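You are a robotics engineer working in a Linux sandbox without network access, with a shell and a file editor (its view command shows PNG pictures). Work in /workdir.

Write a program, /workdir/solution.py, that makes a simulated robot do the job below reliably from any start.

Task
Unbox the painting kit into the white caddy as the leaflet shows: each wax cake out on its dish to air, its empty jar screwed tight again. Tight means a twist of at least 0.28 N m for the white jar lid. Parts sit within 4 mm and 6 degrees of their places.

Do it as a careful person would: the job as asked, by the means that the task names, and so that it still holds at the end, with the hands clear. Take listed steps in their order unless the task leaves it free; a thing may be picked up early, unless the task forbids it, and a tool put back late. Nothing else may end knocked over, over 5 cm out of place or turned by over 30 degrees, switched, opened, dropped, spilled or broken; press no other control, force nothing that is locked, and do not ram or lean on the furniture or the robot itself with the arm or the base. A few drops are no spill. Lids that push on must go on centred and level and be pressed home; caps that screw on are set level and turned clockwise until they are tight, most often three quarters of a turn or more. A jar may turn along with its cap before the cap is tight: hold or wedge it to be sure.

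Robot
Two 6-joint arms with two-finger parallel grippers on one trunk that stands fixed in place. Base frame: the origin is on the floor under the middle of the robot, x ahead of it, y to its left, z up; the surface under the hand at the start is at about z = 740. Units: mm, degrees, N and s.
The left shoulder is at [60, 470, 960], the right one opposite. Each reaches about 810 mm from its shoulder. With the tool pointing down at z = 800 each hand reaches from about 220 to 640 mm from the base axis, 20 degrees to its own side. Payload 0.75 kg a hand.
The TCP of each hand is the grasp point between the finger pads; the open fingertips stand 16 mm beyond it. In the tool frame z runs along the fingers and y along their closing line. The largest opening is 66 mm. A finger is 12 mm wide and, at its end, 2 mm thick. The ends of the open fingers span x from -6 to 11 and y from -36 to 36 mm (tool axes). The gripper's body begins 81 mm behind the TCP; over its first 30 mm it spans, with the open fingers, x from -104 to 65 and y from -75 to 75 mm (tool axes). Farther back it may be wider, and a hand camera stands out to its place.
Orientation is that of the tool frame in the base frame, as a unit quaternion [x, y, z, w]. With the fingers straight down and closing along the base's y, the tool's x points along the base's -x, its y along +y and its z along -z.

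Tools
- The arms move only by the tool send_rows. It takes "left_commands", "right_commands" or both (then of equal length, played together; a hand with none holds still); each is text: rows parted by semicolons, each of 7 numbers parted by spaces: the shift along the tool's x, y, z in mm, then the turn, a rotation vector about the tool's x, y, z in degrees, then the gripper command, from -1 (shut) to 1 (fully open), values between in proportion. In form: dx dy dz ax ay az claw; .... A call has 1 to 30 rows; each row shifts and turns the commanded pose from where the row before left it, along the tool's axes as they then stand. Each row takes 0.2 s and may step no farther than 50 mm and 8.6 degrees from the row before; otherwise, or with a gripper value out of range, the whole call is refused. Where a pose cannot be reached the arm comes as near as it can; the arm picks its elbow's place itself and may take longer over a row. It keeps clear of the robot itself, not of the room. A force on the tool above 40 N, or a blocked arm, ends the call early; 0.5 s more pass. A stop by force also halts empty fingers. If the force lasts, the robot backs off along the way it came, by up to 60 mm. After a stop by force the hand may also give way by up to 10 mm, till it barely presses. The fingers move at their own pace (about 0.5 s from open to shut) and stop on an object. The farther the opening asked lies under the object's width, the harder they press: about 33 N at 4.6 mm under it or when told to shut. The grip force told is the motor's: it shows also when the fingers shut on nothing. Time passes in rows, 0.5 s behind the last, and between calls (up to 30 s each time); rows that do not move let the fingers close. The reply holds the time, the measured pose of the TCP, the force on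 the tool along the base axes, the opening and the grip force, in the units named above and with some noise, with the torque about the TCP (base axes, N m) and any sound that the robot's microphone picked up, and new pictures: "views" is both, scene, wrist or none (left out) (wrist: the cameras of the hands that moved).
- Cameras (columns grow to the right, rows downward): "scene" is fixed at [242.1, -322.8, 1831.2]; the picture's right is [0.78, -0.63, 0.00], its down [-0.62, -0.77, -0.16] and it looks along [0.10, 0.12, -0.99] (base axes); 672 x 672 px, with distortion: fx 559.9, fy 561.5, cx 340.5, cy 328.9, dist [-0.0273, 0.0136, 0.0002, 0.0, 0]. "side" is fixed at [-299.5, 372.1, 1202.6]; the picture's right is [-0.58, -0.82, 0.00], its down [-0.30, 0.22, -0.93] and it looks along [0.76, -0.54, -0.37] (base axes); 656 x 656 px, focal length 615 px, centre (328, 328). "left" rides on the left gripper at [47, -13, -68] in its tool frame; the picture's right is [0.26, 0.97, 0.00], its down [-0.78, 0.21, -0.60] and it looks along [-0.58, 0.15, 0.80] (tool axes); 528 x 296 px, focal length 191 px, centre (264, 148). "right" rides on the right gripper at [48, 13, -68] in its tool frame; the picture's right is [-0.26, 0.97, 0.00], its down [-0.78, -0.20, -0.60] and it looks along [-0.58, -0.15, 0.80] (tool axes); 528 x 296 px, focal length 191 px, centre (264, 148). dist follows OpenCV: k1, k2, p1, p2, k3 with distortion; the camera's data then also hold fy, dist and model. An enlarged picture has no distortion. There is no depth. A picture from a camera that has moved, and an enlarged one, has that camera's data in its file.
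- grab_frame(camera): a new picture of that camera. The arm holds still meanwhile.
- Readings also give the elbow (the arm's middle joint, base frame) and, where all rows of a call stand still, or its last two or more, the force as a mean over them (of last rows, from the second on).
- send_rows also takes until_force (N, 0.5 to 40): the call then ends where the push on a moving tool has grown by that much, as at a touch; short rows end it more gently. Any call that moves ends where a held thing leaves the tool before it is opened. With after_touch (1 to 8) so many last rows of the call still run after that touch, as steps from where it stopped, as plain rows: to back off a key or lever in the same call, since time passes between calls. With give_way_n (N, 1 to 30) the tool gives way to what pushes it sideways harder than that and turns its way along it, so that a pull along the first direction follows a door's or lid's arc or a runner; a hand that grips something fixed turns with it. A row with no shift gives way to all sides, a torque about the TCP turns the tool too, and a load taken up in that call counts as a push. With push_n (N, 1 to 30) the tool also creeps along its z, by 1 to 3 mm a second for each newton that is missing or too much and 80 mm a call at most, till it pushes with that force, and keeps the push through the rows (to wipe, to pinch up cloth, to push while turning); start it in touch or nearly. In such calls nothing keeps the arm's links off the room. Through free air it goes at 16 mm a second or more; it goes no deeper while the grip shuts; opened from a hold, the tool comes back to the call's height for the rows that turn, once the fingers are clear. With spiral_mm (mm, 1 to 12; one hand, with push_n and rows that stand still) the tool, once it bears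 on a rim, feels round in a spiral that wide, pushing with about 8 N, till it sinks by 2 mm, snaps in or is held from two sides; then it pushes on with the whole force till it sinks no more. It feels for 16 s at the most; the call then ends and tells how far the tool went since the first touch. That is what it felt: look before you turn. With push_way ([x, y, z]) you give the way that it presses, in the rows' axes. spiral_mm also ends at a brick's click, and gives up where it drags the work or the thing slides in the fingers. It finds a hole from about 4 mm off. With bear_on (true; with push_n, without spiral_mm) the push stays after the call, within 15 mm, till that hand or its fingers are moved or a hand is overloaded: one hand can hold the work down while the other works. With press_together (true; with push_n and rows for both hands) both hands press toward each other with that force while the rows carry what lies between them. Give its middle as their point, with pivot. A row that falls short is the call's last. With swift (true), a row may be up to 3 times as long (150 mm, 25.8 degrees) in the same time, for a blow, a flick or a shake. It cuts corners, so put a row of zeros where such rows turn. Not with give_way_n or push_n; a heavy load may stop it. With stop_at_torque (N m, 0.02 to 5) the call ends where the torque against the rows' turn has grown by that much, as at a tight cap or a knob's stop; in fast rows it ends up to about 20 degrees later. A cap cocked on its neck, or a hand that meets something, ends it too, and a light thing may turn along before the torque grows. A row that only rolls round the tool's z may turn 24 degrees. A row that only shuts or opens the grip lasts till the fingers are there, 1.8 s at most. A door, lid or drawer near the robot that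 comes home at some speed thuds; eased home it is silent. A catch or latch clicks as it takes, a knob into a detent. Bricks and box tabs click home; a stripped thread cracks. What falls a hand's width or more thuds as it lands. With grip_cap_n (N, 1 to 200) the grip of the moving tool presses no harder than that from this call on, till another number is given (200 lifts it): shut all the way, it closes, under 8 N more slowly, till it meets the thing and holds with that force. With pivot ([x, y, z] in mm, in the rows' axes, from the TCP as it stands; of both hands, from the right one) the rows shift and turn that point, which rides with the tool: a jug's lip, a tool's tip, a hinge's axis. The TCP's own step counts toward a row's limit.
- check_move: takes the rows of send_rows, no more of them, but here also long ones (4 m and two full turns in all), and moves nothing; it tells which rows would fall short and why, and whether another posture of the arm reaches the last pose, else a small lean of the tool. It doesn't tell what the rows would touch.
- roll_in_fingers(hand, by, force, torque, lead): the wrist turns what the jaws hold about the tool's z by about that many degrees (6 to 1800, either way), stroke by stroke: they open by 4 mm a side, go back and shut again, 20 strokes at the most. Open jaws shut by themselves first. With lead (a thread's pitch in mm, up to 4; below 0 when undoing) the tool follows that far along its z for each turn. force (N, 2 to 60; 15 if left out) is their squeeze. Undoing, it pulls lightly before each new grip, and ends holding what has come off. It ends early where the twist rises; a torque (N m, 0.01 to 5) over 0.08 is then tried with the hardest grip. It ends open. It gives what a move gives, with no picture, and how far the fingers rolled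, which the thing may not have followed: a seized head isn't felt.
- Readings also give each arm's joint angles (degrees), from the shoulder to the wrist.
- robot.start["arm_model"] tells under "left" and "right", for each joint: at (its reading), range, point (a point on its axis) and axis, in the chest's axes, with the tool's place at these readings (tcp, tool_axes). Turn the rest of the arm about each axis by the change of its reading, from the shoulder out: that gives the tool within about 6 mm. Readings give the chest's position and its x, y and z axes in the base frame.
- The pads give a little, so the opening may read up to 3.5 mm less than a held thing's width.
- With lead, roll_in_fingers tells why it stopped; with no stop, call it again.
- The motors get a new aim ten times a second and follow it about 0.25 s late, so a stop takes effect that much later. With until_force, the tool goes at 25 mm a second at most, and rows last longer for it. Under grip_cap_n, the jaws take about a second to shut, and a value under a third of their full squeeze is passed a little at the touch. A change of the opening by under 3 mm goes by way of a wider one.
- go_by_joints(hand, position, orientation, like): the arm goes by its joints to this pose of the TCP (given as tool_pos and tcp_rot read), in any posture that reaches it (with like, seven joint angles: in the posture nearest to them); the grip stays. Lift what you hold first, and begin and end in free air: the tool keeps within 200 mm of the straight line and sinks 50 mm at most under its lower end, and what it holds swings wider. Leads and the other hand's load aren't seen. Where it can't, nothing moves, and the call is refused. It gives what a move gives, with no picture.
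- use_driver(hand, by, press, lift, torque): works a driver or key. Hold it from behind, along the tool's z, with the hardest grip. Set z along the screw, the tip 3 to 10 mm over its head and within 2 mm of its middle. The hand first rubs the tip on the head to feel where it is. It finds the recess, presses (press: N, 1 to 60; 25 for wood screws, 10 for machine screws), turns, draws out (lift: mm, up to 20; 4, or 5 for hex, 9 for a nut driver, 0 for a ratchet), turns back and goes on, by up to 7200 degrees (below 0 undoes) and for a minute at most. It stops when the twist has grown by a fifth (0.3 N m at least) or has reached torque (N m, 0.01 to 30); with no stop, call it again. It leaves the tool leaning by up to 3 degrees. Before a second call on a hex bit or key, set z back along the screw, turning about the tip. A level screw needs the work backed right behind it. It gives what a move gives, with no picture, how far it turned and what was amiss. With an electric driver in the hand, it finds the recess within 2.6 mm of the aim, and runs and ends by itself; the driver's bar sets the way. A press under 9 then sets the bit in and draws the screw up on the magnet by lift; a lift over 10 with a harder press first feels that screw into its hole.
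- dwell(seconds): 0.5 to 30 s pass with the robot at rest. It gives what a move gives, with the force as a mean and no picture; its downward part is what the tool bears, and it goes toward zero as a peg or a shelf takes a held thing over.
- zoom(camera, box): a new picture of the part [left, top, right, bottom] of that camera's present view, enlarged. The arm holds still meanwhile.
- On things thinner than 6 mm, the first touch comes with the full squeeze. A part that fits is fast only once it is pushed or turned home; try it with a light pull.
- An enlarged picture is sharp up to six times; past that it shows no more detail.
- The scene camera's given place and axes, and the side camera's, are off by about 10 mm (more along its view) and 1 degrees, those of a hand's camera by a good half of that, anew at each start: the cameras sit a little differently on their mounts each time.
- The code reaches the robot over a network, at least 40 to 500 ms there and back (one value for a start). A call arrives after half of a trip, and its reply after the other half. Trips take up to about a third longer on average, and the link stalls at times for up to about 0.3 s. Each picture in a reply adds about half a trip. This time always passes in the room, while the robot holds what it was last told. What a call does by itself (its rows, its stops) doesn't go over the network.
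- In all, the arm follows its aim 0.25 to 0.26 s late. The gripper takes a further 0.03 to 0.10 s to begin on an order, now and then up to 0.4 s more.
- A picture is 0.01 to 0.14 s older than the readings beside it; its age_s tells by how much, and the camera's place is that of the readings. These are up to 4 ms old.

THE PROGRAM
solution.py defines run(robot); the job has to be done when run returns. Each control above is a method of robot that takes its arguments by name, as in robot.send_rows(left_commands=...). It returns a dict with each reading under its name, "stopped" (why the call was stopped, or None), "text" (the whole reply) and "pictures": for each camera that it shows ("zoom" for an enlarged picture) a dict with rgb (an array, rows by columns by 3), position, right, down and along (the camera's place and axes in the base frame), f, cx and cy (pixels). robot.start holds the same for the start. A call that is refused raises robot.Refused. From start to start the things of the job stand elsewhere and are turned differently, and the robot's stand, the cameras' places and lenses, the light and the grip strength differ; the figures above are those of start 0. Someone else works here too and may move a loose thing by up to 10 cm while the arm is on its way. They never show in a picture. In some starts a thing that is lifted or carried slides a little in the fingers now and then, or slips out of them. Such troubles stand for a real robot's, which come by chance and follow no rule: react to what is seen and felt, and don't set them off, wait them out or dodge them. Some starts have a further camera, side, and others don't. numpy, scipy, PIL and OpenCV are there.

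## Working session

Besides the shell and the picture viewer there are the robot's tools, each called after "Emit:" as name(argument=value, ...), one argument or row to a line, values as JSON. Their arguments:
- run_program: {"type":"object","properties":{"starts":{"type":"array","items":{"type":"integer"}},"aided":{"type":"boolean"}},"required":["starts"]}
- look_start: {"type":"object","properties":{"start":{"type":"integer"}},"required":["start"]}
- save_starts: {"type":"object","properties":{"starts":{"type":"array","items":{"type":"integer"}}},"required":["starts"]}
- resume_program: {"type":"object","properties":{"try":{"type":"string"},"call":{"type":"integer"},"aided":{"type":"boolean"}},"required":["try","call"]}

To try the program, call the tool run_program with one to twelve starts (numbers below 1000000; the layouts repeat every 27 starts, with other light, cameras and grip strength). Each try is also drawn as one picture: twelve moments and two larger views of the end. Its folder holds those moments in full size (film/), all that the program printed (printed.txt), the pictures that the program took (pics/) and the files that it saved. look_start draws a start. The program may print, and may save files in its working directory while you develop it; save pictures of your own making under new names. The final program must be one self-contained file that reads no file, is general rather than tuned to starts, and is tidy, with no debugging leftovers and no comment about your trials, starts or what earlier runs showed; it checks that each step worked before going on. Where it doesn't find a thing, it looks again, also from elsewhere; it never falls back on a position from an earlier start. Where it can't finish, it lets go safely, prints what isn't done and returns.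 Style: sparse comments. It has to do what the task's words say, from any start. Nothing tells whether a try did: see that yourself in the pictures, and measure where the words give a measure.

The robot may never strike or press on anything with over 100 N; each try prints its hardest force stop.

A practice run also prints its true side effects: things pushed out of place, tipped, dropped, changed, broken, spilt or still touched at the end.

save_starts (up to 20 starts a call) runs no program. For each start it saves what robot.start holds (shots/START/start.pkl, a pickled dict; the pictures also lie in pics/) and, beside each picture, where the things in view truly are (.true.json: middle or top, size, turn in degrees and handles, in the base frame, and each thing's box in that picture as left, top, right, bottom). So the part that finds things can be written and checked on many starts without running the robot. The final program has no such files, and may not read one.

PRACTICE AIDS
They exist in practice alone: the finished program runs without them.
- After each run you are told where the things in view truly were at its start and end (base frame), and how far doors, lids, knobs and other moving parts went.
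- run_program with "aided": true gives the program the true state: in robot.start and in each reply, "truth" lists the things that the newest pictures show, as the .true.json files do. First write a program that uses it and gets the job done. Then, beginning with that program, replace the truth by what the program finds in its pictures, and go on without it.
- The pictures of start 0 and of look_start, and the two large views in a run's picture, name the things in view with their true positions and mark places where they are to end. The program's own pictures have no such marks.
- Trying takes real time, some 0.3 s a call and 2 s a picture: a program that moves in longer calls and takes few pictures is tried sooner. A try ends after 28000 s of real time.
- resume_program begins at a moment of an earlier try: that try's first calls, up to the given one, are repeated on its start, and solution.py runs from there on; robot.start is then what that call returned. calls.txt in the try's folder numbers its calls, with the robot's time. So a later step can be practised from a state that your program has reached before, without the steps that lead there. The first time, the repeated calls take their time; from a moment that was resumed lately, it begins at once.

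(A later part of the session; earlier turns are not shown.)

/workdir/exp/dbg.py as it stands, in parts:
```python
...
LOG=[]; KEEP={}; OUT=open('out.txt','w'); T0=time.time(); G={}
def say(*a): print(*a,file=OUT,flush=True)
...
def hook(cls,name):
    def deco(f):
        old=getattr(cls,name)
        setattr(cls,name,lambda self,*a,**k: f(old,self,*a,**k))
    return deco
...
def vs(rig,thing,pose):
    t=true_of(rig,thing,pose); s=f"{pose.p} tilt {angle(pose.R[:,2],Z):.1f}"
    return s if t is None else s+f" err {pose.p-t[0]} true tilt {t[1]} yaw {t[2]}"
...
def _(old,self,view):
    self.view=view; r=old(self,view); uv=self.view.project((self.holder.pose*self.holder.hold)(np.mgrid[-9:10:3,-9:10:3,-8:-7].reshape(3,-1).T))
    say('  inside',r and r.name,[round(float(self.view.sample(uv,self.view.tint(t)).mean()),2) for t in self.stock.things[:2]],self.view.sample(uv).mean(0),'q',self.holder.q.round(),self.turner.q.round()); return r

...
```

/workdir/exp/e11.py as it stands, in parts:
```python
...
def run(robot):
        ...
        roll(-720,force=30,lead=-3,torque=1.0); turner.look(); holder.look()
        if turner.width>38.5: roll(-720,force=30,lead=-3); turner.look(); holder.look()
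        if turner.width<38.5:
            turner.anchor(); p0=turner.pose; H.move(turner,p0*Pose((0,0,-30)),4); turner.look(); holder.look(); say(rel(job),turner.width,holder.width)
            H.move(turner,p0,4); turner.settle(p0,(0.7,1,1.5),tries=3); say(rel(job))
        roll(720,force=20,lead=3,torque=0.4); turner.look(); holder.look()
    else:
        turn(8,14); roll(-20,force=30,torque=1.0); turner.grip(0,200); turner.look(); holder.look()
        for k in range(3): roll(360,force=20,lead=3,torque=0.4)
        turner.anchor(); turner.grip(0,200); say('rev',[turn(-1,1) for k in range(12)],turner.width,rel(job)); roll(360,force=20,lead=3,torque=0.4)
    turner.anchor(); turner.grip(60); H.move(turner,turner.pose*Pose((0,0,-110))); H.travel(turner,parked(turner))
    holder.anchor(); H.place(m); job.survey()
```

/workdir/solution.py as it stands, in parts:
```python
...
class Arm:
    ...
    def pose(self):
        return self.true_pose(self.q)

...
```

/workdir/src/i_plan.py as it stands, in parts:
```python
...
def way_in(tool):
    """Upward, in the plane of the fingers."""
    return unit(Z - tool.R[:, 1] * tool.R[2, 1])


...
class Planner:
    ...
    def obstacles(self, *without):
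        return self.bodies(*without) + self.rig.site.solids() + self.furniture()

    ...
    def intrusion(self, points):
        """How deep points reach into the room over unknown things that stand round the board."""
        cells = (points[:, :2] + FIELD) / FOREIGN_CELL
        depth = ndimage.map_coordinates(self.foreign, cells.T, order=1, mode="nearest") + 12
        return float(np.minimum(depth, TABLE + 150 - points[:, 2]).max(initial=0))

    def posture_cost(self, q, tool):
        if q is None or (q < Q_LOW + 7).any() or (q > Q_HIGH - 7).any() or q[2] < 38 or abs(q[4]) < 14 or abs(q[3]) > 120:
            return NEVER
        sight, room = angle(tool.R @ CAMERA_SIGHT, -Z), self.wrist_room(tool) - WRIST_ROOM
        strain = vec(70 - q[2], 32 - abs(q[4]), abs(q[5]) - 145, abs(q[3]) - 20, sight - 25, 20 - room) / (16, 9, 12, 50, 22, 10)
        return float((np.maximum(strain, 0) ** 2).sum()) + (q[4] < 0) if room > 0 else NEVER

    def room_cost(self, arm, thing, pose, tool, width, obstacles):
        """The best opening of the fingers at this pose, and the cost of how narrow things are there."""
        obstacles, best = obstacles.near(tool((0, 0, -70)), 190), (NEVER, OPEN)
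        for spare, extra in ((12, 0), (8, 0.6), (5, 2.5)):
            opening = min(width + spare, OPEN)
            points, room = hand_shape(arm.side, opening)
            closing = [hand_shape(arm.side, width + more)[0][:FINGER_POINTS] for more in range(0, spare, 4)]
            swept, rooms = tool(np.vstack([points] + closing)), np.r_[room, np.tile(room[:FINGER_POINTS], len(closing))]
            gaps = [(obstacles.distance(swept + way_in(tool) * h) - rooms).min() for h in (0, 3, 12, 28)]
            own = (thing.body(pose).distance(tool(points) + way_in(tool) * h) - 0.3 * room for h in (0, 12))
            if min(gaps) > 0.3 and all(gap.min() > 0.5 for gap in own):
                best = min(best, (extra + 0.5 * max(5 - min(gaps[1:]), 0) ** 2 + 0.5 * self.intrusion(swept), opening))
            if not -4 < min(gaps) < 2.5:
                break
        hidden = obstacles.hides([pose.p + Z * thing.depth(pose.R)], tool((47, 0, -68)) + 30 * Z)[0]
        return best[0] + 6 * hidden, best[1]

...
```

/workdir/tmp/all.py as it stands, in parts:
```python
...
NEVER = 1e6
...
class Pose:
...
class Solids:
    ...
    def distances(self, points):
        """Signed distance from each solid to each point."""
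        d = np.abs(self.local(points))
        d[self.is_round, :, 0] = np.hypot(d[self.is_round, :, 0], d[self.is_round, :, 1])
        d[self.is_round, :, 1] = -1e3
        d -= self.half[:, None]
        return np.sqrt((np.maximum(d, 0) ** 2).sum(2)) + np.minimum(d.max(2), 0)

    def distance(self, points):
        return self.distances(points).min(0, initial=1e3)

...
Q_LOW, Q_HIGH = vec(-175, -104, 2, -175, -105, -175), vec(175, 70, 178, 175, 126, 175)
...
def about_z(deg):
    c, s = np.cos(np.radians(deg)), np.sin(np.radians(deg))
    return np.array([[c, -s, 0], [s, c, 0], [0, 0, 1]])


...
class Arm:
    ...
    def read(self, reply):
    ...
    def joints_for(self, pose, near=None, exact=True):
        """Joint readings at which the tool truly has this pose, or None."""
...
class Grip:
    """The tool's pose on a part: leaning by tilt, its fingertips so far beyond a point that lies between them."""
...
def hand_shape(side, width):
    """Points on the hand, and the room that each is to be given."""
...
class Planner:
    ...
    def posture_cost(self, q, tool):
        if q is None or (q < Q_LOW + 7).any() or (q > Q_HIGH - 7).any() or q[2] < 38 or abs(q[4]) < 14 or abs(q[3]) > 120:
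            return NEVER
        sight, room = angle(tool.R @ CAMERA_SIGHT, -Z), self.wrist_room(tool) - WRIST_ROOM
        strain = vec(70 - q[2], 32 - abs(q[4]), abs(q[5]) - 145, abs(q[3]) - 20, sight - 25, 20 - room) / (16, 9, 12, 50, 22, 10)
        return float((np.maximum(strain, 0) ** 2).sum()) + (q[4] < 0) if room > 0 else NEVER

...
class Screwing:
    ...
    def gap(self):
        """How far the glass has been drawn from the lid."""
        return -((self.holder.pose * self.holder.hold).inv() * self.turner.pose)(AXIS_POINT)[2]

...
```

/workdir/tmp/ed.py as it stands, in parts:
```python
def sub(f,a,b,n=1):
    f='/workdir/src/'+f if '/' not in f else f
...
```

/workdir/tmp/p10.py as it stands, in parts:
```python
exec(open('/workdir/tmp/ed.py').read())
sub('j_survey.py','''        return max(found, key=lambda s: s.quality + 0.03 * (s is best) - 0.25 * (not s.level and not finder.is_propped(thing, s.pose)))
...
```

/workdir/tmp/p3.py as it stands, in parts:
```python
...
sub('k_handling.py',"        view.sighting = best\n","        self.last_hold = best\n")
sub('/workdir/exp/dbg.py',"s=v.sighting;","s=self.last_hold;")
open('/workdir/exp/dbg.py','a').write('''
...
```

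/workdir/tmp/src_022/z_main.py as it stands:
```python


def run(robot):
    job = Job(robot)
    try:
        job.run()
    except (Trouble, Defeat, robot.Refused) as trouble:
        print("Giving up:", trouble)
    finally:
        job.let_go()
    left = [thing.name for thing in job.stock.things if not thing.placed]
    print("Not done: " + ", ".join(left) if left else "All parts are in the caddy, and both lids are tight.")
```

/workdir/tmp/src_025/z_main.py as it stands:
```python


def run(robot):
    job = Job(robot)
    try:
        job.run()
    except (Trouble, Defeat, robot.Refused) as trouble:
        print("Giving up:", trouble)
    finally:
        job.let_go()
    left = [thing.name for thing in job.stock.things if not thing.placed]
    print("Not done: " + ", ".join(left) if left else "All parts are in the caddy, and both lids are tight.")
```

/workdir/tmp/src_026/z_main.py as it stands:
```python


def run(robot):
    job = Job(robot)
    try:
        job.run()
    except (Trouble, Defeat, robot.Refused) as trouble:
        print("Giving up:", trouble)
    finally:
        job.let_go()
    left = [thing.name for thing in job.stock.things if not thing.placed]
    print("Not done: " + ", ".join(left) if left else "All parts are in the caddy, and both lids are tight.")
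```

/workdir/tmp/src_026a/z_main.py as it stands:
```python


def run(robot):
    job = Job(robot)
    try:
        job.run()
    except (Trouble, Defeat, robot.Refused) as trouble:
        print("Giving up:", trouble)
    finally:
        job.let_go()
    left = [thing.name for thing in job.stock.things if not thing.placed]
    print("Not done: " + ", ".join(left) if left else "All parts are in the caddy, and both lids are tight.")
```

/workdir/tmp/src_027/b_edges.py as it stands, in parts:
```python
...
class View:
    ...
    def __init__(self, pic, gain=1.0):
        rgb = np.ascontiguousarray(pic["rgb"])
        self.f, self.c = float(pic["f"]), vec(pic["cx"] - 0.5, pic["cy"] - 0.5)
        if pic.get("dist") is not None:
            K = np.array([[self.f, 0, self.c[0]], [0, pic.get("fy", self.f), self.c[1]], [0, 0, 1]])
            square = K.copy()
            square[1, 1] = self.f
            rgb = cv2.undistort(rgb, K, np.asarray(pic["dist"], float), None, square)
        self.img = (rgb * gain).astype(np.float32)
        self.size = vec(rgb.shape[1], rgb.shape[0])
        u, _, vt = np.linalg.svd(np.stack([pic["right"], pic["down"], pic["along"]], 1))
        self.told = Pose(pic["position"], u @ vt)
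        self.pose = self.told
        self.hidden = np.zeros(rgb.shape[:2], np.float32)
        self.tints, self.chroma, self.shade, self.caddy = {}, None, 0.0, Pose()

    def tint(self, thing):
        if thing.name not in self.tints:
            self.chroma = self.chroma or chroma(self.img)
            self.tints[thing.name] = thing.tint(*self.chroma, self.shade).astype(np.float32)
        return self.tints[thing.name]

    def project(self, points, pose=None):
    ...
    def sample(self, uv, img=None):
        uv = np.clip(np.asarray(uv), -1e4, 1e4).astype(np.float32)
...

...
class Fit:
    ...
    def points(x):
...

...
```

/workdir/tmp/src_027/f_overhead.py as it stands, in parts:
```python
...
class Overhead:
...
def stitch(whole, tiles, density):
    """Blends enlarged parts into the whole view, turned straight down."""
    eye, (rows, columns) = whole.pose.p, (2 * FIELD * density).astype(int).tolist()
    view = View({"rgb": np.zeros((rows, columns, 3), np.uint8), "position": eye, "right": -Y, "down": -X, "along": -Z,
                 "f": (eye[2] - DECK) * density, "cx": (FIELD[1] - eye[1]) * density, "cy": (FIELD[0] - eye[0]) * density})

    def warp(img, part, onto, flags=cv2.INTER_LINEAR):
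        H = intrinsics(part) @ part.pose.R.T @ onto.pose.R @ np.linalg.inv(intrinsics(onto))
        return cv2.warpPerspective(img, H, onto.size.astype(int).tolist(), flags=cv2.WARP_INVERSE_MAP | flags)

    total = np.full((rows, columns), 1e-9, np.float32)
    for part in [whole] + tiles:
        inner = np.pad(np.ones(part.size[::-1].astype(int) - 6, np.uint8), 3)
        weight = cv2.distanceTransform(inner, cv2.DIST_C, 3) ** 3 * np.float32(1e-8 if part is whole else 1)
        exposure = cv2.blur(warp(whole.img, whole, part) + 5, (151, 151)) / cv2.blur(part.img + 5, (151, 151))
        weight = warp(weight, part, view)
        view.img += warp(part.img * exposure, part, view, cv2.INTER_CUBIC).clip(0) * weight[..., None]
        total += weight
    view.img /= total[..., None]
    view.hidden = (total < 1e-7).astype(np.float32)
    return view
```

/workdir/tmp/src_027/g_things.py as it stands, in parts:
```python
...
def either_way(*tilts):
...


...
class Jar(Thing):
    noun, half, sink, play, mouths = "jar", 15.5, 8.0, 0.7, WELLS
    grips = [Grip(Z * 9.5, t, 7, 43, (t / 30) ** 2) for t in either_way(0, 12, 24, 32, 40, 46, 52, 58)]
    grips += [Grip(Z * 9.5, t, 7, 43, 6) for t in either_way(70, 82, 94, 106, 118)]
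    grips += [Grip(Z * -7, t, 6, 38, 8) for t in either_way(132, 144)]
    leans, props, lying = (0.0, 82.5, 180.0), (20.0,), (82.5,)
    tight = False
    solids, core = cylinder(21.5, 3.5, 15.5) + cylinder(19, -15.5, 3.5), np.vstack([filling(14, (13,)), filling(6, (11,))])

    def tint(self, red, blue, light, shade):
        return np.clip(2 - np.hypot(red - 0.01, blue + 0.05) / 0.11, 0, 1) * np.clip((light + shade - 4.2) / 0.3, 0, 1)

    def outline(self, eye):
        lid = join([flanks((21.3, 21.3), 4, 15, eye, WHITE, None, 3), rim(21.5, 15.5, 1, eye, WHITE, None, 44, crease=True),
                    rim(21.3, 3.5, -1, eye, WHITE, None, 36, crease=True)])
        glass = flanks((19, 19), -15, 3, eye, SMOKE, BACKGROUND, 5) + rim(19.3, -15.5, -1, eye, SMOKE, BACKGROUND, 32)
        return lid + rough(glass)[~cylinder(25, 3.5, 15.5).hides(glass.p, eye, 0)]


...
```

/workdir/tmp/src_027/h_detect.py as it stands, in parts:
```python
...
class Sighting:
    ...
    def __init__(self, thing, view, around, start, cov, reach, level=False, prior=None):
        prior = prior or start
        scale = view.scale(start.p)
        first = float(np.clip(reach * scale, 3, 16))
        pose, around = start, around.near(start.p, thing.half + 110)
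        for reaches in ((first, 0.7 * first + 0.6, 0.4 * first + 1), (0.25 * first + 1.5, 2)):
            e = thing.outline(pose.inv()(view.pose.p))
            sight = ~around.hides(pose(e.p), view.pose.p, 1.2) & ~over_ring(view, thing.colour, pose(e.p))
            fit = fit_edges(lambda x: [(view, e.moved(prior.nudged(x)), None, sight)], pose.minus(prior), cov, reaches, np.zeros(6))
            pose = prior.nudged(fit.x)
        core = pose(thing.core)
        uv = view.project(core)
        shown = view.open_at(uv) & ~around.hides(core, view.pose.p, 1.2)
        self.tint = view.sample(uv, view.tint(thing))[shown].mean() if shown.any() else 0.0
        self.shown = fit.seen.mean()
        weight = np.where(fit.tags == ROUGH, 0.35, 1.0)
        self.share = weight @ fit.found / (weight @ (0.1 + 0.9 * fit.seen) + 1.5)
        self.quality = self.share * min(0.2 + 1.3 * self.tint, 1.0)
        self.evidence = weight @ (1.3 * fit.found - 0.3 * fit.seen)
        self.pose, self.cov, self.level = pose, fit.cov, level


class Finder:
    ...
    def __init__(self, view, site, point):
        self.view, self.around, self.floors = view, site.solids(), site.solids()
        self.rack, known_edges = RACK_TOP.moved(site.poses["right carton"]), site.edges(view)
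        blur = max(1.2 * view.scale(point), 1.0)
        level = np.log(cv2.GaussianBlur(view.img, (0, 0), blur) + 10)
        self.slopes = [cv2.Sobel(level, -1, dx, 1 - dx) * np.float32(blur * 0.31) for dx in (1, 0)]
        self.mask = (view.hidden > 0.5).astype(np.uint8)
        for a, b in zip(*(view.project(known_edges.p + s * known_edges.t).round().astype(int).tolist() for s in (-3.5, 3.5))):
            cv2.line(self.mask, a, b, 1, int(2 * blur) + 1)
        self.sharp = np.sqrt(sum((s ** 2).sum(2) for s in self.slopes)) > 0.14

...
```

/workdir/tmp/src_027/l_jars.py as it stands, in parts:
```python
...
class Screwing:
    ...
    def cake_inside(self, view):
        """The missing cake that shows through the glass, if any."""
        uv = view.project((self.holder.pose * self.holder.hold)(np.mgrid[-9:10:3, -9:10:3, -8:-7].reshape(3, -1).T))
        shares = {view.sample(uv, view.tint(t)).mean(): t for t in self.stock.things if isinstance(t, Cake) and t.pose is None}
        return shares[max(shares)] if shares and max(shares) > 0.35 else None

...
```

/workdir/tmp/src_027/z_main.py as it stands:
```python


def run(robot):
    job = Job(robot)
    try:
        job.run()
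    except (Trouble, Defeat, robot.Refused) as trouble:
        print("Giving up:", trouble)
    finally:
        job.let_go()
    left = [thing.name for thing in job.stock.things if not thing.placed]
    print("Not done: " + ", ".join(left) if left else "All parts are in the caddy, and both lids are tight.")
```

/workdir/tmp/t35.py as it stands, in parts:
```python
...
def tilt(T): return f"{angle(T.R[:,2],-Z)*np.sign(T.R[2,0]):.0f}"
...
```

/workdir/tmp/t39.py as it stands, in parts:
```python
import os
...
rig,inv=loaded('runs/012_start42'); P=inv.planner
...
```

```bash
cd /workdir && cat >> tmp/t39.py <<'E'
arm=rig.arms['left']
for tl in (40,46,49,52):
    g=Grip(Z*9.5,tl,7,43)
    for spin in range(110,175,10):
        t=pose*Pose(R=about_z(spin))*g.pose; q=arm.joints_for(t,exact=False); c=P.posture_cost(q,t)
        pts,r=hand_shape(arm.side,51); D=ob.distances(t(pts)); d=D.min(0); k=(d-r).argmin()
        print(tl,spin,q if q is None else q.round(),round(c),round(t.R[2,1],2),tilt(t),round(d[k],1),r[k])
E
python3 tmp/t39.py | tail -28
```

```text
40 110 None 1000000 0.35 38 11.3 3.0
40 120 None 1000000 0.33 34 9.6 3.0
40 130 None 1000000 0.29 30 9.3 3.0
40 140 None 1000000 0.24 26 10.1 3.0
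40 150 None 1000000 0.19 23 11.9 3.8000000000000003
40 160 None 1000000 0.13 20 12.9 3.8000000000000003
40 170 None 1000000 0.07 19 17.2 3.8000000000000003
46 110 None 1000000 0.35 43 7.4 3.8000000000000003
46 120 [ 34.  72.  30.  35.  56. 147.] 1000000 0.33 39 6.3 3.0
46 130 [ 37.  68.  38.  27.  48. 160.] 1000000 0.29 35 5.7 3.0
46 140 [ 39.  66.  40.  16.  46. 176.] 1000000 0.24 32 6.6 3.0
46 150 [  42.   67.   37.    5.   48. -166.] 1000000 0.19 29 7.4 3.8000000000000003
46 160 [  44.   71.   29.   -5.   55. -151.] 1000000 0.13 26 7.9 3.8000000000000003
46 170 None 1000000 0.07 24 13.3 4.6000000000000005
49 110 [ 32.  77.  23.  44.  61. 136.] 1000000 0.35 45 5.2 3.8000000000000003
49 120 [ 34.  69.  38.  40.  49. 142.] 1000000 0.33 41 5.2 3.0
49 130 [ 37.  65.  45.  31.  42. 156.] 1000000 0.29 38 4.4 3.0
49 140 [ 39.  63.  46.  18.  39. 174.] 1000000 0.24 34 5.4 3.0
49 150 [  42.   64.   44.    4.   41. -166.] 1000000 0.19 31 5.2 3.8000000000000003
49 160 [  45.   67.   37.   -8.   48. -149.] 1000000 0.13 29 5.4 3.8000000000000003
49 170 [  47.   76.   17.  -15.   63. -138.] 1000000 0.07 27 10.4 4.6000000000000005
52 110 [ 32.  73.  32.  49.  55. 129.] 1000000 0.35 48 2.9 3.8000000000000003
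52 120 [ 34.  67.  44.  45.  44. 137.] 1000000 0.33 44 4.2 3.8000000000000003
52 130 [ 37.  63.  50.  35.  37. 152.] 2 0.29 40 3.4 3.0
52 140 [ 39.  61.  51.  20.  33. 173.] 1000000 0.24 37 4.3 3.8000000000000003
52 150 [  42.   62.   49.    2.   35. -164.] 4 0.19 34 3.1 3.8000000000000003
52 160 [  45.   64.   43.  -11.   42. -146.] 1000000 0.13 32 3.2 3.8000000000000003
52 170 [  47.   71.   30.  -19.   54. -133.] 1000000 0.07 30 7.5 4.6000000000000005
```

```bash
cd /workdir && cat > tmp/p1.py <<'E'
exec(open('/workdir/tmp/ed.py').read())
f='src/i_plan.py'
sub(f,'''        if q is None or (q < Q_LOW + 7).any() or (q > Q_HIGH - 7).any() or q[2] < 38 or abs(q[4]) < 14 or abs(q[3]) > 120:
            return NEVER
''','''        margin = 0 if q is None else min(*(q - Q_LOW), *(Q_HIGH - q))
        if margin < 4 or q[2] < 38 or abs(q[4]) < 14 or abs(q[3]) > 120:
            return NEVER
''')
sub(f,'''        return float((np.maximum(strain, 0) ** 2).sum()) + (q[4] < 0) if room > 0 else NEVER''','''        return float((np.maximum(strain, 0) ** 2).sum()) + (q[4] < 0) + 10 * (margin < 7) if room > 0 else NEVER''')
sub(f,'''            gaps = [(obstacles.distance(swept + way_in(tool) * h) - rooms).min() for h in (0, 3, 12, 28)]
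''','''            clear = np.array([obstacles.distance(swept + way_in(tool) * h) for h in (0, 3, 12, 28)])
            gaps = (clear - rooms).min(1)
''')
sub(f,'''            if min(gaps) > 0.3 and all(gap.min() > 0.5 for gap in own):
                best = min(best, (extra + 0.5 * max(5 - min(gaps[1:]), 0) ** 2 + 0.5 * self.intrusion(swept), opening))
''','''            if (clear - rooms / 2).min() > 0.3 and all(gap.min() > 0.5 for gap in own):
                narrow = 0.5 * max(5 - min(gaps[1:]), 0) ** 2 + 20 * (min(gaps) < 0.3)
                best = min(best, (extra + narrow + 0.5 * self.intrusion(swept), opening))
''')
sub('src/g_things.py','''either_way(0, 12, 24, 32, 40, 46, 52, 58)]
    grips += [Grip(Z * 9.5, t, 7, 43, 6)''','''either_way(0, 12, 24, 32, 40, 46, 52, 58)]
    grips += [Grip(Z * 11, t, 6, 43, 5) for t in either_way(49, 52, 55)]
    grips += [Grip(Z * 9.5, t, 7, 43, 6)''')
E
python3 tmp/p1.py && (python3 tmp/t7.py plan runs/012_start42 &  python3 tmp/t35.py 4 15 22 18 24 1 4; wait)
```

```text
15 5s pcake:L12/12 0+0 o12 | bcake:L24/24 0+1 o12 | jjar:L12/12 0+0 o12 | jjar:R34/52 5+0 o12
start42 [420. -55.] 47s pcake:L12/12 0+0 | bcake:L24/24 0+1 | jjar:L12/12 0+0 | jjar:R34/52 5+0 | ltray:L0/0 0+2 | ltray:L15/15> 0+0 | ltray:R0/0 0+0 | ptube:R52/52 0+1 | btube:R16/16> 0+0 | btube:R-30/60 3+1 | ppen:R-31/60 5+1 | bpen:R-39/52 7+1 | ttweezers:R-38/52 7+1
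22 59s pcake:L24/24 0+1 o12 | blue wax cake NONE | NUDGE left -15 from [-17.61  -7.17   2.29] by [ 8.53 21.12  0.  ] 40s | jjar:L12/12 0+0 o12 | jjar:L24/24> 0+0 o12 | jjar:R12/12 0+0 o12
18 8s pcake:L24/24 1+1 o8 | bcake:R34/34 1+0 o12 | jjar:R12/12 0+0 o12 | jjar:L12/12 0+0 o12
24 11s pcake:L12/12 0+1 o12 | bcake:L0/-0> 1+0 o12 | bcake:R12/12 0+0 o12 | jjar:L12/12 0+0 o12 | jjar:R40/40 1+0 o12
1 6s pcake:L12/12 0+0 o12 | bcake:L24/24 0+1 o12 | jjar:L28/12 0+0 o12 | jjar:L40/40 0+1 o12
4 9s ltray:L13/30> 0+1 o12 | pcake:L24/24 0+1 o12 | bcake:R34/34 1+0 o12 | jjar:L6/24 0+0 o12 | jjar:R12/12 0+0 o12
```

```bash
cd /workdir && sed -n 80,170p src/c_model.py
```

```text
        """The fixtures' edges that the view should show."""
        eye = view.pose.p
        e = join([FIXTURES[n][1](self.poses[n].inv()(eye)).moved(self.poses[n]) for n in names])
        e = e[view.inside(view.project(e.p), margin) & ((e.p - eye) @ view.pose.R[:, 2] > 25)]
        e = e[(e.tag != FINE) | (view.f / np.linalg.norm(e.p - eye, axis=1) > 2.2)]
        return e[~(self.solids() + self.clutter).hides(e.p, eye, 1.4)]

    def marks(self):
        """Points on the coloured rings and on the cartons' walls, by colour."""
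        marks = {c: self.poses["caddy"](np.vstack([circle(p, r + 2.6, WHITE, None, 16).p for k, p, r in RINGS if k == c]))
                 for c in COLOUR_SIDE}
        wall = rectangle(Z * 762, 136, 106, WHITE, None, 16).p
        return dict(marks, purple=np.vstack([self.poses[side + " carton"](wall) for side in SIDE]))

    def fit_camera(self, view, spread, reaches=(6, 4, 2.5, 2), start=np.zeros(6)):
        """Fits a nudge of the view's pose to the fixtures."""
        base = view.pose
        view.pose = base.nudged(start)
        e, view.pose = self.edges(view), base
        if len(e) < 10:
            return None
        return fit_edges(lambda x: [(view, e, base.nudged(x), True)], start, spread, reaches, np.zeros(6))

    def search_camera(self, view, spread, turn):
        """As fit_camera, for a view whose pose may be off by several degrees."""
        maps = {k: np.sqrt(cv2.GaussianBlur(m.astype(np.float32), (0, 0), 0.014 * view.f)) for k, m in mark_maps(view.img).items()}
        grid = np.linspace(-turn, turn, 2 * int(turn / 1.6) + 3)
        turns = np.stack(np.meshgrid(grid, grid, grid), -1).reshape(-1, 3)
        Rs = Rotation.from_rotvec(np.radians(turns)).as_matrix() @ view.pose.R
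        score = np.zeros(len(turns))
        for name, points in self.marks().items():
            d = (points - view.pose.p) @ Rs
            uv = d[..., :2] / np.maximum(d[..., 2:], 1e-3) * view.f + view.c
            score += (view.sample(uv, maps[name]) * view.inside(uv)).sum(1)
        fits = []
        for _ in range(6):
            best = turns[score.argmax()]
            score[np.linalg.norm(turns - best, axis=1) < 3] = -1
            fits.append(self.fit_camera(view, spread, (10, 9, 7, 5, 4, 3, 2, 2), np.r_[0, 0, 0, best]))
        return max((f for f in fits if f), key=lambda f: f.count, default=None)

    def colour_gain(self, views):
        """The factors that give the cartons' floors their known colour."""
        grid = np.mgrid[-115:116:10, -85:86:10, FLOOR:FLOOR + 1].reshape(3, -1).T
        points = np.vstack([self.poses[side + " carton"](grid) for side in SIDE])
        seen = np.vstack([v.sample(v.project(points))[v.open_at(v.project(points))] for v in views])
        seen = seen[seen.sum(1) > np.percentile(seen.sum(1), 45)] if len(seen) > 40 else CREAM[None]
        return CREAM / np.median(seen, 0)


def chroma(img):
    level = np.log(cv2.GaussianBlur(img, (0, 0), 0.7) + 12)
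    return level[..., 0] - level[..., 1], level[..., 2] - level[..., 1], level.mean(2)


def mark_maps(img):
    red, blue, light = chroma(img)
    red, blue = red - np.median(red) + 0.05, blue - np.median(blue) - 0.08
    return {"pink": np.clip((np.minimum(red - 0.12, blue + 0.02)) / 0.1, 0, 1) * (light > 4.6) * (blue < red),
            "blue": np.clip((blue - red - 0.3) / 0.2, 0, 1) * (blue > 0.1),
            "purple": np.clip(np.minimum(blue - 0.05, red - 0.08) / 0.1, 0, 1) * (light < 4.8)}


def find_layout(view, cell=4.0):
    """A rough pose of the work frame in the base frame from an overhead view, and how well it matches."""
    def features(img):
        red, blue, light = chroma(img.astype(np.float32))
        return np.dstack([2 * red, blue, 0.25 * np.maximum(light, np.median(light) - 0.3)])

    x, y = np.mgrid[-210:161:cell, -424:425:cell]
    pattern = np.tile(GREEN, x.shape + (1,))
    pattern[(np.abs(x + 25) < BOARD_HALF[0]) & (np.abs(y) < BOARD_HALF[1])] = WOOD
    pattern[(np.abs(x) < 90) & (np.abs(y) < 135)] = WHITE
    for rim, colour in ((1, PURPLE), (-6, CREAM)):
        pattern[(np.abs(x + 25) < CARTON_HALF[0] + rim) & (np.abs(np.abs(y) - 282) < CARTON_HALF[1] + rim)] = colour
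    pattern, best = features(pattern), (-1, None)
    grid = np.mgrid[-460:461:cell, -800:801:cell, 0:1].transpose(1, 2, 3, 0)[:, :, 0]
    for turn in np.arange(-45, 46, 1.5):
        frame = planar(470, 0, turn)
        match = cv2.matchTemplate(features(view.sample(view.project(frame(grid) + Z * 760))), pattern, cv2.TM_CCOEFF_NORMED)
        _, score, _, (j, i) = cv2.minMaxLoc(match)
        if score > best[0]:
            best = score, frame * Pose(grid[i, j] - (x[0, 0], y[0, 0], 0))
    return best[::-1]
```

```bash
cd /workdir && grep -n "\.tint(" src/*.py exp/dbg.py tmp/lib.py | cut -c1-170; cat > tmp/p2.py <<'E'
exec(open('/workdir/tmp/ed.py').read())
sub('src/b_edges.py','''        self.tints, self.chroma, self.shade, self.caddy = {}, None, 0.0, Pose()

    def tint(self, thing):
        if thing.name not in self.tints:
            self.chroma = self.chroma or chroma(self.img)
            self.tints[thing.name] = thing.tint(*self.chroma, self.shade).astype(np.float32)
        return self.tints[thing.name]
''','''        self.chroma, self.shade, self.caddy = None, 0.0, Pose()

    def tint(self, thing, uv=None):
        """How much the picture looks like a part in colour, everywhere or at some points."""
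        self.chroma = self.chroma or chroma(self.img)
        return thing.tint(*(c if uv is None else self.sample(uv, c) for c in self.chroma), self.shade).astype(np.float32)
''')
sub('src/h_detect.py','view.sample(uv, view.tint(thing))[shown]','view.tint(thing, uv)[shown]')
sub('src/l_jars.py','view.sample(uv, view.tint(t)).mean()','view.tint(t, uv).mean()')
sub('src/h_detect.py','''        level = np.log(cv2.GaussianBlur(view.img, (0, 0), blur) + 10)
        self.slopes = [cv2.Sobel(level, -1, dx, 1 - dx) * np.float32(blur * 0.31) for dx in (1, 0)]
''','''        level = log_colours(view.img, blur, 10)
        self.slopes = [cv2.Sobel(level, -1, dx, 1 - dx, scale=blur * 0.31) for dx in (1, 0)]
''')
sub('src/h_detect.py','''np.sqrt(sum((s ** 2).sum(2) for s in self.slopes)) > 0.14''','''sum(np.einsum("ijk,ijk->ij", s, s) for s in self.slopes) > 0.14 ** 2''')
sub('src/c_model.py','''def chroma(img):
    level = np.log(cv2.GaussianBlur(img, (0, 0), 0.7) + 12)
''','''def log_colours(img, blur, floor):
    level = cv2.GaussianBlur(img, (0, 0), blur)
    level += floor
    return np.log(level, out=level)


def chroma(img):
    level = log_colours(img, 0.7, 12)
''')
sub('src/f_overhead.py','''        view.img += warp(part.img * exposure, part, view, cv2.INTER_CUBIC).clip(0) * weight[..., None]
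''','''        for k in range(3):
            view.img[..., k] += warp(part.img[..., k] * exposure[..., k], part, view, cv2.INTER_CUBIC).clip(0) * weight
''')
sub('src/b_edges.py','self.img = (rgb * gain).astype(np.float32)','self.img = rgb * np.float32(gain)')
sub('exp/dbg.py','self.view.sample(uv,self.view.tint(t)).mean()','self.view.tint(t,uv).mean()')
E
python3 tmp/t37.py | tail -1 ; python3 tmp/p2.py && python3 tmp/t37.py
```

```text
src/b_edges.py:42:            self.tints[thing.name] = thing.tint(*self.chroma, self.shade).astype(np.float32)
src/g_things.py:144:        return super().tint(red, blue, light, shade) * np.clip((light + shade - 4.3) / 0.3, 0, 1)
src/h_detect.py:46:        self.tint = view.sample(uv, view.tint(thing))[shown].mean() if shown.any() else 0.0
src/h_detect.py:88:        tint = np.where(view.hidden > 0.5, np.float32(0.45), view.tint(thing))
src/l_jars.py:81:        shares = {view.sample(uv, view.tint(t)).mean(): t for t in self.stock.things if isinstance(t, Cake) and t.pose is None}
exp/dbg.py:102:    say('  inside',r and r.name,[round(float(self.view.sample(uv,self.view.tint(t)).mean()),2) for t in self.stock.things[:2]],self.view.sample(uv).mean(0)
28.7082040309906 [[-105.0, 329.9, 758.0], [-104.9, 234.0, 758.0], [-134.0, -2.9, 764.5], [-138.2, 413.7, 760.4], [60.0, 281.9, 761.0], [-13.0, 245.9, 761.0], [-133.0, -333.9, 780.0], [-112.0, -189.9, 780.0], [-42.9, -227.6, 777.4], [-43.0, -337.7, 777.4], [-42.8, -282.2, 773.5]]
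py now 12 peak 12
imports now 94 peak 94
['005_scene.json', '006_scene.json', '/007_zoom.json', '/008_zoom.json', '/009_zoom.json', '/010_zoom.json', '/011_zoom.json', '/012_zoom.json', '/016_zoom.json', '/018_zoom.json', '/071_zoom.json', '/073_zoom.json']
job now 103 peak 102
True
locate now 116 peak 126
mosaic now 206 peak 230
finder now 274 peak 292
survey now 200 peak 376
29.66033387184143 [[-105.0, 329.9, 758.0], [-104.9, 234.0, 758.0], [-134.0, -2.9, 764.5], [-138.2, 413.7, 760.4], [60.0, 281.9, 761.0], [-13.0, 245.9, 761.0], [-133.0, -333.9, 780.0], [-112.0, -189.9, 780.0], [-42.9, -227.6, 777.4], [-43.0, -337.7, 777.4], [-42.8, -282.2, 773.5]]
```

```bash
cd /workdir && cat >> exp/dbg.py <<'E'
@hook(Handler,'nudge')
def _(old,self,cake):
    say('NUDGE',len(LOG),'t',self.rig.time,'real',int(time.time()-T0),cake.name,cake.pose.p); old(self,cake); say('  nudged',len(LOG),cake.pose and vs(self.rig,cake,cake.pose))
E
./build.sh src/z_main.py exp/dbg.py exp/full.py && python3 -c "import ast;ast.parse(open('solution.py').read())" && rm -rf tmp/src_028 && cp -r src tmp/src_028; rm -f tmp/seeks.pkl; df -h /workdir | tail -1
```

```text
/dev/vda        252G  6.8G   75G   9% /
```

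Emit:
run_program(
  starts=[49,51,46,42,33,53],
  aided=true,
)

```text
start 49: the program ran to its end; ended at 833 s after 478 calls; force stops 0; side effects: none; picture: runs/028_start49/film.png
truly, at the start (base frame, mm): wax jar middle [490.0, 94.0, 767.0], turned 27.0 degrees; pink wax cake middle [365.0, 225.0, 758.0], turned -90.0 degrees; lilac sorting tray middle [359.0, 155.0, 761.0], turned 90.0 degrees; pink placing pen middle [427.0, -333.0, 778.0], turned 90.0 degrees; pink drill tube middle [597.0, -445.0, 776.0], turned 82.0 degrees; wax jar middle [324.0, 315.0, 754.0], turned 98.0 degrees; blue wax cake middle [363.0, 129.0, 762.0], turned -89.0 degrees; lilac sorting tray middle [505.0, 222.0, 761.0], turned -163.0 degrees; blue placing pen middle [427.0, -443.0, 778.0], turned 90.0 degrees; blue drill tube middle [546.0, -421.0, 780.0], turned 135.0 degrees; guarded tweezers middle [427.0, -387.0, 774.0], turned 90.0 degrees; white jar lid middle [490.0, 94.0, 778.0], turned 27.0 degrees; white jar lid middle [324.0, 315.0, 765.0], turned 98.0 degrees; upturned carton top middle [445.0, -387.0, 763.0], turned -90.0 degrees; purple kit carton middle [445.0, 177.0, 759.0], turned -90.0 degrees; white desk caddy middle [470.0, -105.0, 775.0], turned -90.0 degrees
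truly, at the end (base frame, mm): wax jar middle [411.0, 1.0, 771.0], turned 16.0 degrees; pink wax cake middle [408.0, -67.0, 766.0], turned 95.0 degrees; lilac sorting tray middle [469.0, -166.0, 768.0], turned 90.0 degrees; pink placing pen middle [537.0, -51.0, 817.0], turned -131.0 degrees; pink drill tube middle [535.0, 0.0, 803.0], turned 83.0 degrees; wax jar middle [409.0, -210.0, 771.0], turned 101.0 degrees; blue wax cake middle [409.0, -142.0, 766.0], turned -39.0 degrees; lilac sorting tray middle [470.0, -43.0, 768.0], turned 90.0 degrees; blue placing pen middle [536.0, -157.0, 817.0], turned -128.0 degrees; blue drill tube middle [535.0, -210.0, 803.0], turned 32.0 degrees; guarded tweezers middle [536.0, -105.0, 817.0], turned -90.0 degrees; white jar lid middle [411.0, 1.0, 782.0], turned 16.0 degrees; white jar lid middle [409.0, -210.0, 782.0], turned 101.0 degrees
All parts are in the caddy, and both lids are tight.

start 51: the program ran to its end; ended at 804 s after 480 calls; force stops 0; side effects: none; picture: runs/028_start51/film.png
truly, at the start (base frame, mm): wax jar middle [360.0, 217.0, 767.0], turned -123.0 degrees; pink wax cake middle [365.0, 275.0, 758.0], turned -90.0 degrees; lilac sorting tray middle [450.0, 227.0, 761.0], turned -90.0 degrees; pink placing pen middle [427.0, -283.0, 778.0], turned 90.0 degrees; pink drill tube middle [625.0, -146.0, 767.0], turned -106.0 degrees; wax jar middle [351.0, 142.0, 767.0], turned -105.0 degrees; blue wax cake middle [365.0, 179.0, 758.0], turned -90.0 degrees; lilac sorting tray middle [526.0, 275.0, 761.0], turned -100.0 degrees; blue placing pen middle [427.0, -393.0, 778.0], turned 90.0 degrees; blue drill tube middle [632.0, -275.0, 752.0], turned 90.0 degrees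; guarded tweezers middle [427.0, -337.0, 774.0], turned 90.0 degrees; white jar lid middle [360.0, 217.0, 778.0], turned -123.0 degrees; white jar lid middle [351.0, 142.0, 778.0], turned -105.0 degrees; unboxing project board middle [445.0, -55.0, 744.0], turned -90.0 degrees; white desk caddy middle [470.0, -55.0, 775.0], turned -90.0 degrees; upturned carton top middle [445.0, -337.0, 763.0], turned -90.0 degrees
truly, at the end (base frame, mm): wax jar middle [410.0, 50.0, 771.0], turned 140.0 degrees; pink wax cake middle [409.0, -18.0, 766.0], turned 148.0 degrees; lilac sorting tray middle [468.0, 8.0, 768.0], turned 90.0 degrees; pink placing pen middle [536.0, -3.0, 817.0], turned -114.0 degrees; pink drill tube middle [536.0, 49.0, 803.0], turned -67.0 degrees; wax jar middle [409.0, -160.0, 771.0], turned 97.0 degrees; blue wax cake middle [409.0, -92.0, 766.0], turned -127.0 degrees; lilac sorting tray middle [469.0, -117.0, 768.0], turned 90.0 degrees; blue placing pen middle [535.0, -107.0, 817.0], turned -118.0 degrees; blue drill tube middle [536.0, -159.0, 803.0], turned 33.0 degrees; guarded tweezers middle [537.0, -55.0, 817.0], turned -90.0 degrees; white jar lid middle [410.0, 50.0, 782.0], turned 140.0 degrees; white jar lid middle [409.0, -160.0, 782.0], turned 97.0 degrees
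All parts are in the caddy, and both lids are tight.

start 46: the program ran to its end; ended at 654 s after 415 calls; force stops 0; side effects: none; picture: runs/028_start46/film.png
truly, at the start (base frame, mm): wax jar middle [282.0, 358.0, 759.0], turned -106.0 degrees; pink wax cake middle [315.0, 275.0, 758.0], turned -90.0 degrees; lilac sorting tray middle [407.0, 191.0, 761.0], turned 93.0 degrees; pink placing pen middle [377.0, -283.0, 778.0], turned 90.0 degrees; pink drill tube middle [287.0, -389.0, 780.0], turned -87.0 degrees; wax jar middle [286.0, -58.0, 763.0], turned 121.0 degrees; blue wax cake middle [315.0, 179.0, 758.0], turned -90.0 degrees; lilac sorting tray middle [480.0, 227.0, 761.0], turned -90.0 degrees; blue placing pen middle [377.0, -393.0, 778.0], turned 90.0 degrees; blue drill tube middle [308.0, -245.0, 780.0], turned -52.0 degrees; guarded tweezers middle [377.0, -337.0, 774.0], turned 90.0 degrees; white jar lid middle [282.0, 362.0, 770.0], turned -106.0 degrees; white jar lid middle [286.0, -58.0, 774.0], turned 121.0 degrees; white desk caddy middle [420.0, -55.0, 775.0], turned -90.0 degrees; unboxing project board middle [395.0, -55.0, 744.0], turned -90.0 degrees; purple kit carton middle [395.0, 227.0, 759.0], turned -90.0 degrees
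truly, at the end (base frame, mm): wax jar middle [358.0, 51.0, 771.0], turned 14.0 degrees; pink wax cake middle [360.0, -17.0, 766.0], turned 177.0 degrees; lilac sorting tray middle [418.0, -118.0, 768.0], turned -90.0 degrees; pink placing pen middle [485.0, -3.0, 817.0], turned -115.0 degrees; pink drill tube middle [484.0, 50.0, 803.0], turned 92.0 degrees; wax jar middle [358.0, -161.0, 771.0], turned 106.0 degrees; blue wax cake middle [358.0, -90.0, 766.0], turned 39.0 degrees; lilac sorting tray middle [420.0, 7.0, 768.0], turned -90.0 degrees; blue placing pen middle [485.0, -107.0, 817.0], turned -132.0 degrees; blue drill tube middle [485.0, -160.0, 803.0], turned -68.0 degrees; guarded tweezers middle [485.0, -54.0, 817.0], turned -87.0 degrees; white jar lid middle [358.0, 51.0, 782.0], turned 14.0 degrees; white jar lid middle [358.0, -161.0, 782.0], turned 106.0 degrees; purple kit carton middle [395.0, 227.0, 759.0], turned -90.0 degrees; upturned carton top middle [395.0, -337.0, 763.0], turned -90.0 degrees; unboxing project board middle [395.0, -55.0, 744.0], turned -90.0 degrees
All parts are in the caddy, and both lids are tight.

start 42: the program ran to its end; ended at 762 s after 450 calls; force stops 0; side effects: none; picture: runs/028_start42/film.png
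truly, at the start (base frame, mm): wax jar middle [308.0, 243.0, 767.0], turned -23.0 degrees; pink wax cake middle [316.0, 278.0, 758.0], turned -92.0 degrees; lilac sorting tray middle [400.0, 227.0, 761.0], turned -90.0 degrees; pink placing pen middle [377.0, -283.0, 778.0], turned 90.0 degrees; pink drill tube middle [570.0, -333.0, 767.0], turned -175.0 degrees; wax jar middle [565.0, 1.0, 760.0], turned -139.0 degrees; blue wax cake middle [315.0, 179.0, 758.0], turned -90.0 degrees; lilac sorting tray middle [491.0, 238.0, 761.0], turned 77.0 degrees; blue placing pen middle [377.0, -393.0, 778.0], turned 90.0 degrees; blue drill tube middle [592.0, -248.0, 752.0], turned 91.0 degrees; guarded tweezers middle [377.0, -337.0, 774.0], turned 90.0 degrees; white jar lid middle [308.0, 243.0, 778.0], turned -23.0 degrees; white jar lid middle [570.0, 1.0, 770.0], turned -139.0 degrees; upturned carton top middle [395.0, -337.0, 763.0], turned -90.0 degrees; purple kit carton middle [395.0, 227.0, 759.0], turned -90.0 degrees; white desk caddy middle [420.0, -55.0, 775.0], turned -90.0 degrees
truly, at the end (base frame, mm): wax jar middle [358.0, 49.0, 771.0], turned 141.0 degrees; pink wax cake middle [361.0, -20.0, 766.0], turned -10.0 degrees; lilac sorting tray middle [418.0, 8.0, 768.0], turned 90.0 degrees; pink placing pen middle [484.0, -3.0, 817.0], turned -106.0 degrees; pink drill tube middle [484.0, 50.0, 803.0], turned 105.0 degrees; wax jar middle [359.0, -161.0, 771.0], turned -130.0 degrees; blue wax cake middle [358.0, -90.0, 766.0], turned 56.0 degrees; lilac sorting tray middle [420.0, -116.0, 768.0], turned -90.0 degrees; blue placing pen middle [485.0, -107.0, 817.0], turned -128.0 degrees; blue drill tube middle [486.0, -160.0, 803.0], turned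 -159.0 degrees; guarded tweezers middle [485.0, -55.0, 817.0], turned -89.0 degrees; white jar lid middle [358.0, 49.0, 782.0], turned 141.0 degrees; white jar lid middle [359.0, -161.0, 782.0], turned -130.0 degrees; purple kit carton middle [395.0, 227.0, 759.0], turned -90.0 degrees; upturned carton top middle [395.0, -339.0, 763.0], turned -90.0 degrees; unboxing project board middle [395.0, -55.0, 744.0], turned -90.0 degrees
All parts are in the caddy, and both lids are tight.

start 33: the program ran to its end; ended at 653 s after 437 calls; force stops 0; side effects: none; picture: runs/028_start33/film.png
truly, at the start (base frame, mm): wax jar middle [359.0, 73.0, 763.0], turned -63.0 degrees; pink wax cake middle [415.0, 275.0, 758.0], turned -90.0 degrees; lilac sorting tray middle [492.0, 177.0, 761.0], turned -97.0 degrees; pink placing pen middle [477.0, -283.0, 778.0], turned 90.0 degrees; pink drill tube middle [388.0, -307.0, 780.0], turned 90.0 degrees; wax jar middle [533.0, 268.0, 767.0], turned 37.0 degrees; blue wax cake middle [415.0, 179.0, 758.0], turned -90.0 degrees; lilac sorting tray middle [585.0, 185.0, 761.0], turned -178.0 degrees; blue placing pen middle [477.0, -393.0, 778.0], turned 90.0 degrees; blue drill tube middle [686.0, -368.0, 767.0], turned 170.0 degrees; guarded tweezers middle [477.0, -337.0, 774.0], turned 90.0 degrees; white jar lid middle [359.0, 73.0, 774.0], turned -63.0 degrees; white jar lid middle [533.0, 268.0, 778.0], turned 37.0 degrees; purple kit carton middle [495.0, 227.0, 759.0], turned -90.0 degrees; unboxing project board middle [495.0, -55.0, 744.0], turned -90.0 degrees; white desk caddy middle [520.0, -55.0, 775.0], turned -90.0 degrees
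truly, at the end (base frame, mm): wax jar middle [459.0, -160.0, 771.0], turned 35.0 degrees; pink wax cake middle [459.0, -17.0, 766.0], turned 144.0 degrees; lilac sorting tray middle [519.0, 7.0, 768.0], turned -89.0 degrees; pink placing pen middle [586.0, -3.0, 817.0], turned -49.0 degrees; pink drill tube middle [584.0, 50.0, 803.0], turned -18.0 degrees; wax jar middle [458.0, 50.0, 771.0], turned -123.0 degrees; blue wax cake middle [459.0, -91.0, 766.0], turned -3.0 degrees; lilac sorting tray middle [520.0, -116.0, 768.0], turned 90.0 degrees; blue placing pen middle [586.0, -106.0, 817.0], turned -115.0 degrees; blue drill tube middle [585.0, -160.0, 803.0], turned -157.0 degrees; guarded tweezers middle [586.0, -54.0, 817.0], turned -89.0 degrees; white jar lid middle [459.0, -160.0, 782.0], turned 35.0 degrees; white jar lid middle [458.0, 50.0, 782.0], turned -123.0 degrees
All parts are in the caddy, and both lids are tight.

start 53: the program ran to its end; ended at 735 s after 465 calls; force stops 0; side effects: none; picture: runs/028_start53/film.png
truly, at the start (base frame, mm): wax jar middle [335.0, -17.0, 763.0], turned 66.0 degrees; pink wax cake middle [365.0, 225.0, 758.0], turned -90.0 degrees; lilac sorting tray middle [450.0, 177.0, 761.0], turned -90.0 degrees; pink placing pen middle [427.0, -333.0, 778.0], turned 90.0 degrees; pink drill tube middle [457.0, -524.0, 767.0], turned -108.0 degrees; wax jar middle [378.0, 163.0, 767.0], turned 78.0 degrees; blue wax cake middle [361.0, 126.0, 758.0], turned -103.0 degrees; lilac sorting tray middle [530.0, 177.0, 761.0], turned -90.0 degrees; blue placing pen middle [427.0, -443.0, 778.0], turned 90.0 degrees; blue drill tube middle [339.0, -317.0, 780.0], turned -160.0 degrees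; guarded tweezers middle [427.0, -387.0, 774.0], turned 90.0 degrees; white jar lid middle [335.0, -17.0, 774.0], turned 66.0 degrees; white jar lid middle [378.0, 163.0, 778.0], turned 78.0 degrees; purple kit carton middle [445.0, 177.0, 759.0], turned -90.0 degrees; unboxing project board middle [445.0, -105.0, 744.0], turned -90.0 degrees; white desk caddy middle [470.0, -105.0, 775.0], turned -90.0 degrees
truly, at the end (base frame, mm): wax jar middle [408.0, -211.0, 771.0], turned 150.0 degrees; pink wax cake middle [408.0, -69.0, 766.0], turned 93.0 degrees; lilac sorting tray middle [468.0, -42.0, 768.0], turned -90.0 degrees; pink placing pen middle [535.0, -53.0, 817.0], turned -123.0 degrees; pink drill tube middle [536.0, 0.0, 803.0], turned 97.0 degrees; wax jar middle [410.0, 1.0, 771.0], turned 104.0 degrees; blue wax cake middle [409.0, -141.0, 766.0], turned 9.0 degrees; lilac sorting tray middle [469.0, -167.0, 768.0], turned 90.0 degrees; blue placing pen middle [535.0, -156.0, 817.0], turned -130.0 degrees; blue drill tube middle [536.0, -210.0, 803.0], turned 69.0 degrees; guarded tweezers middle [535.0, -105.0, 817.0], turned -90.0 degrees; white jar lid middle [408.0, -211.0, 782.0], turned 150.0 degrees; white jar lid middle [410.0, 1.0, 782.0], turned 104.0 degrees
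All parts are in the caddy, and both lids are tight.
```

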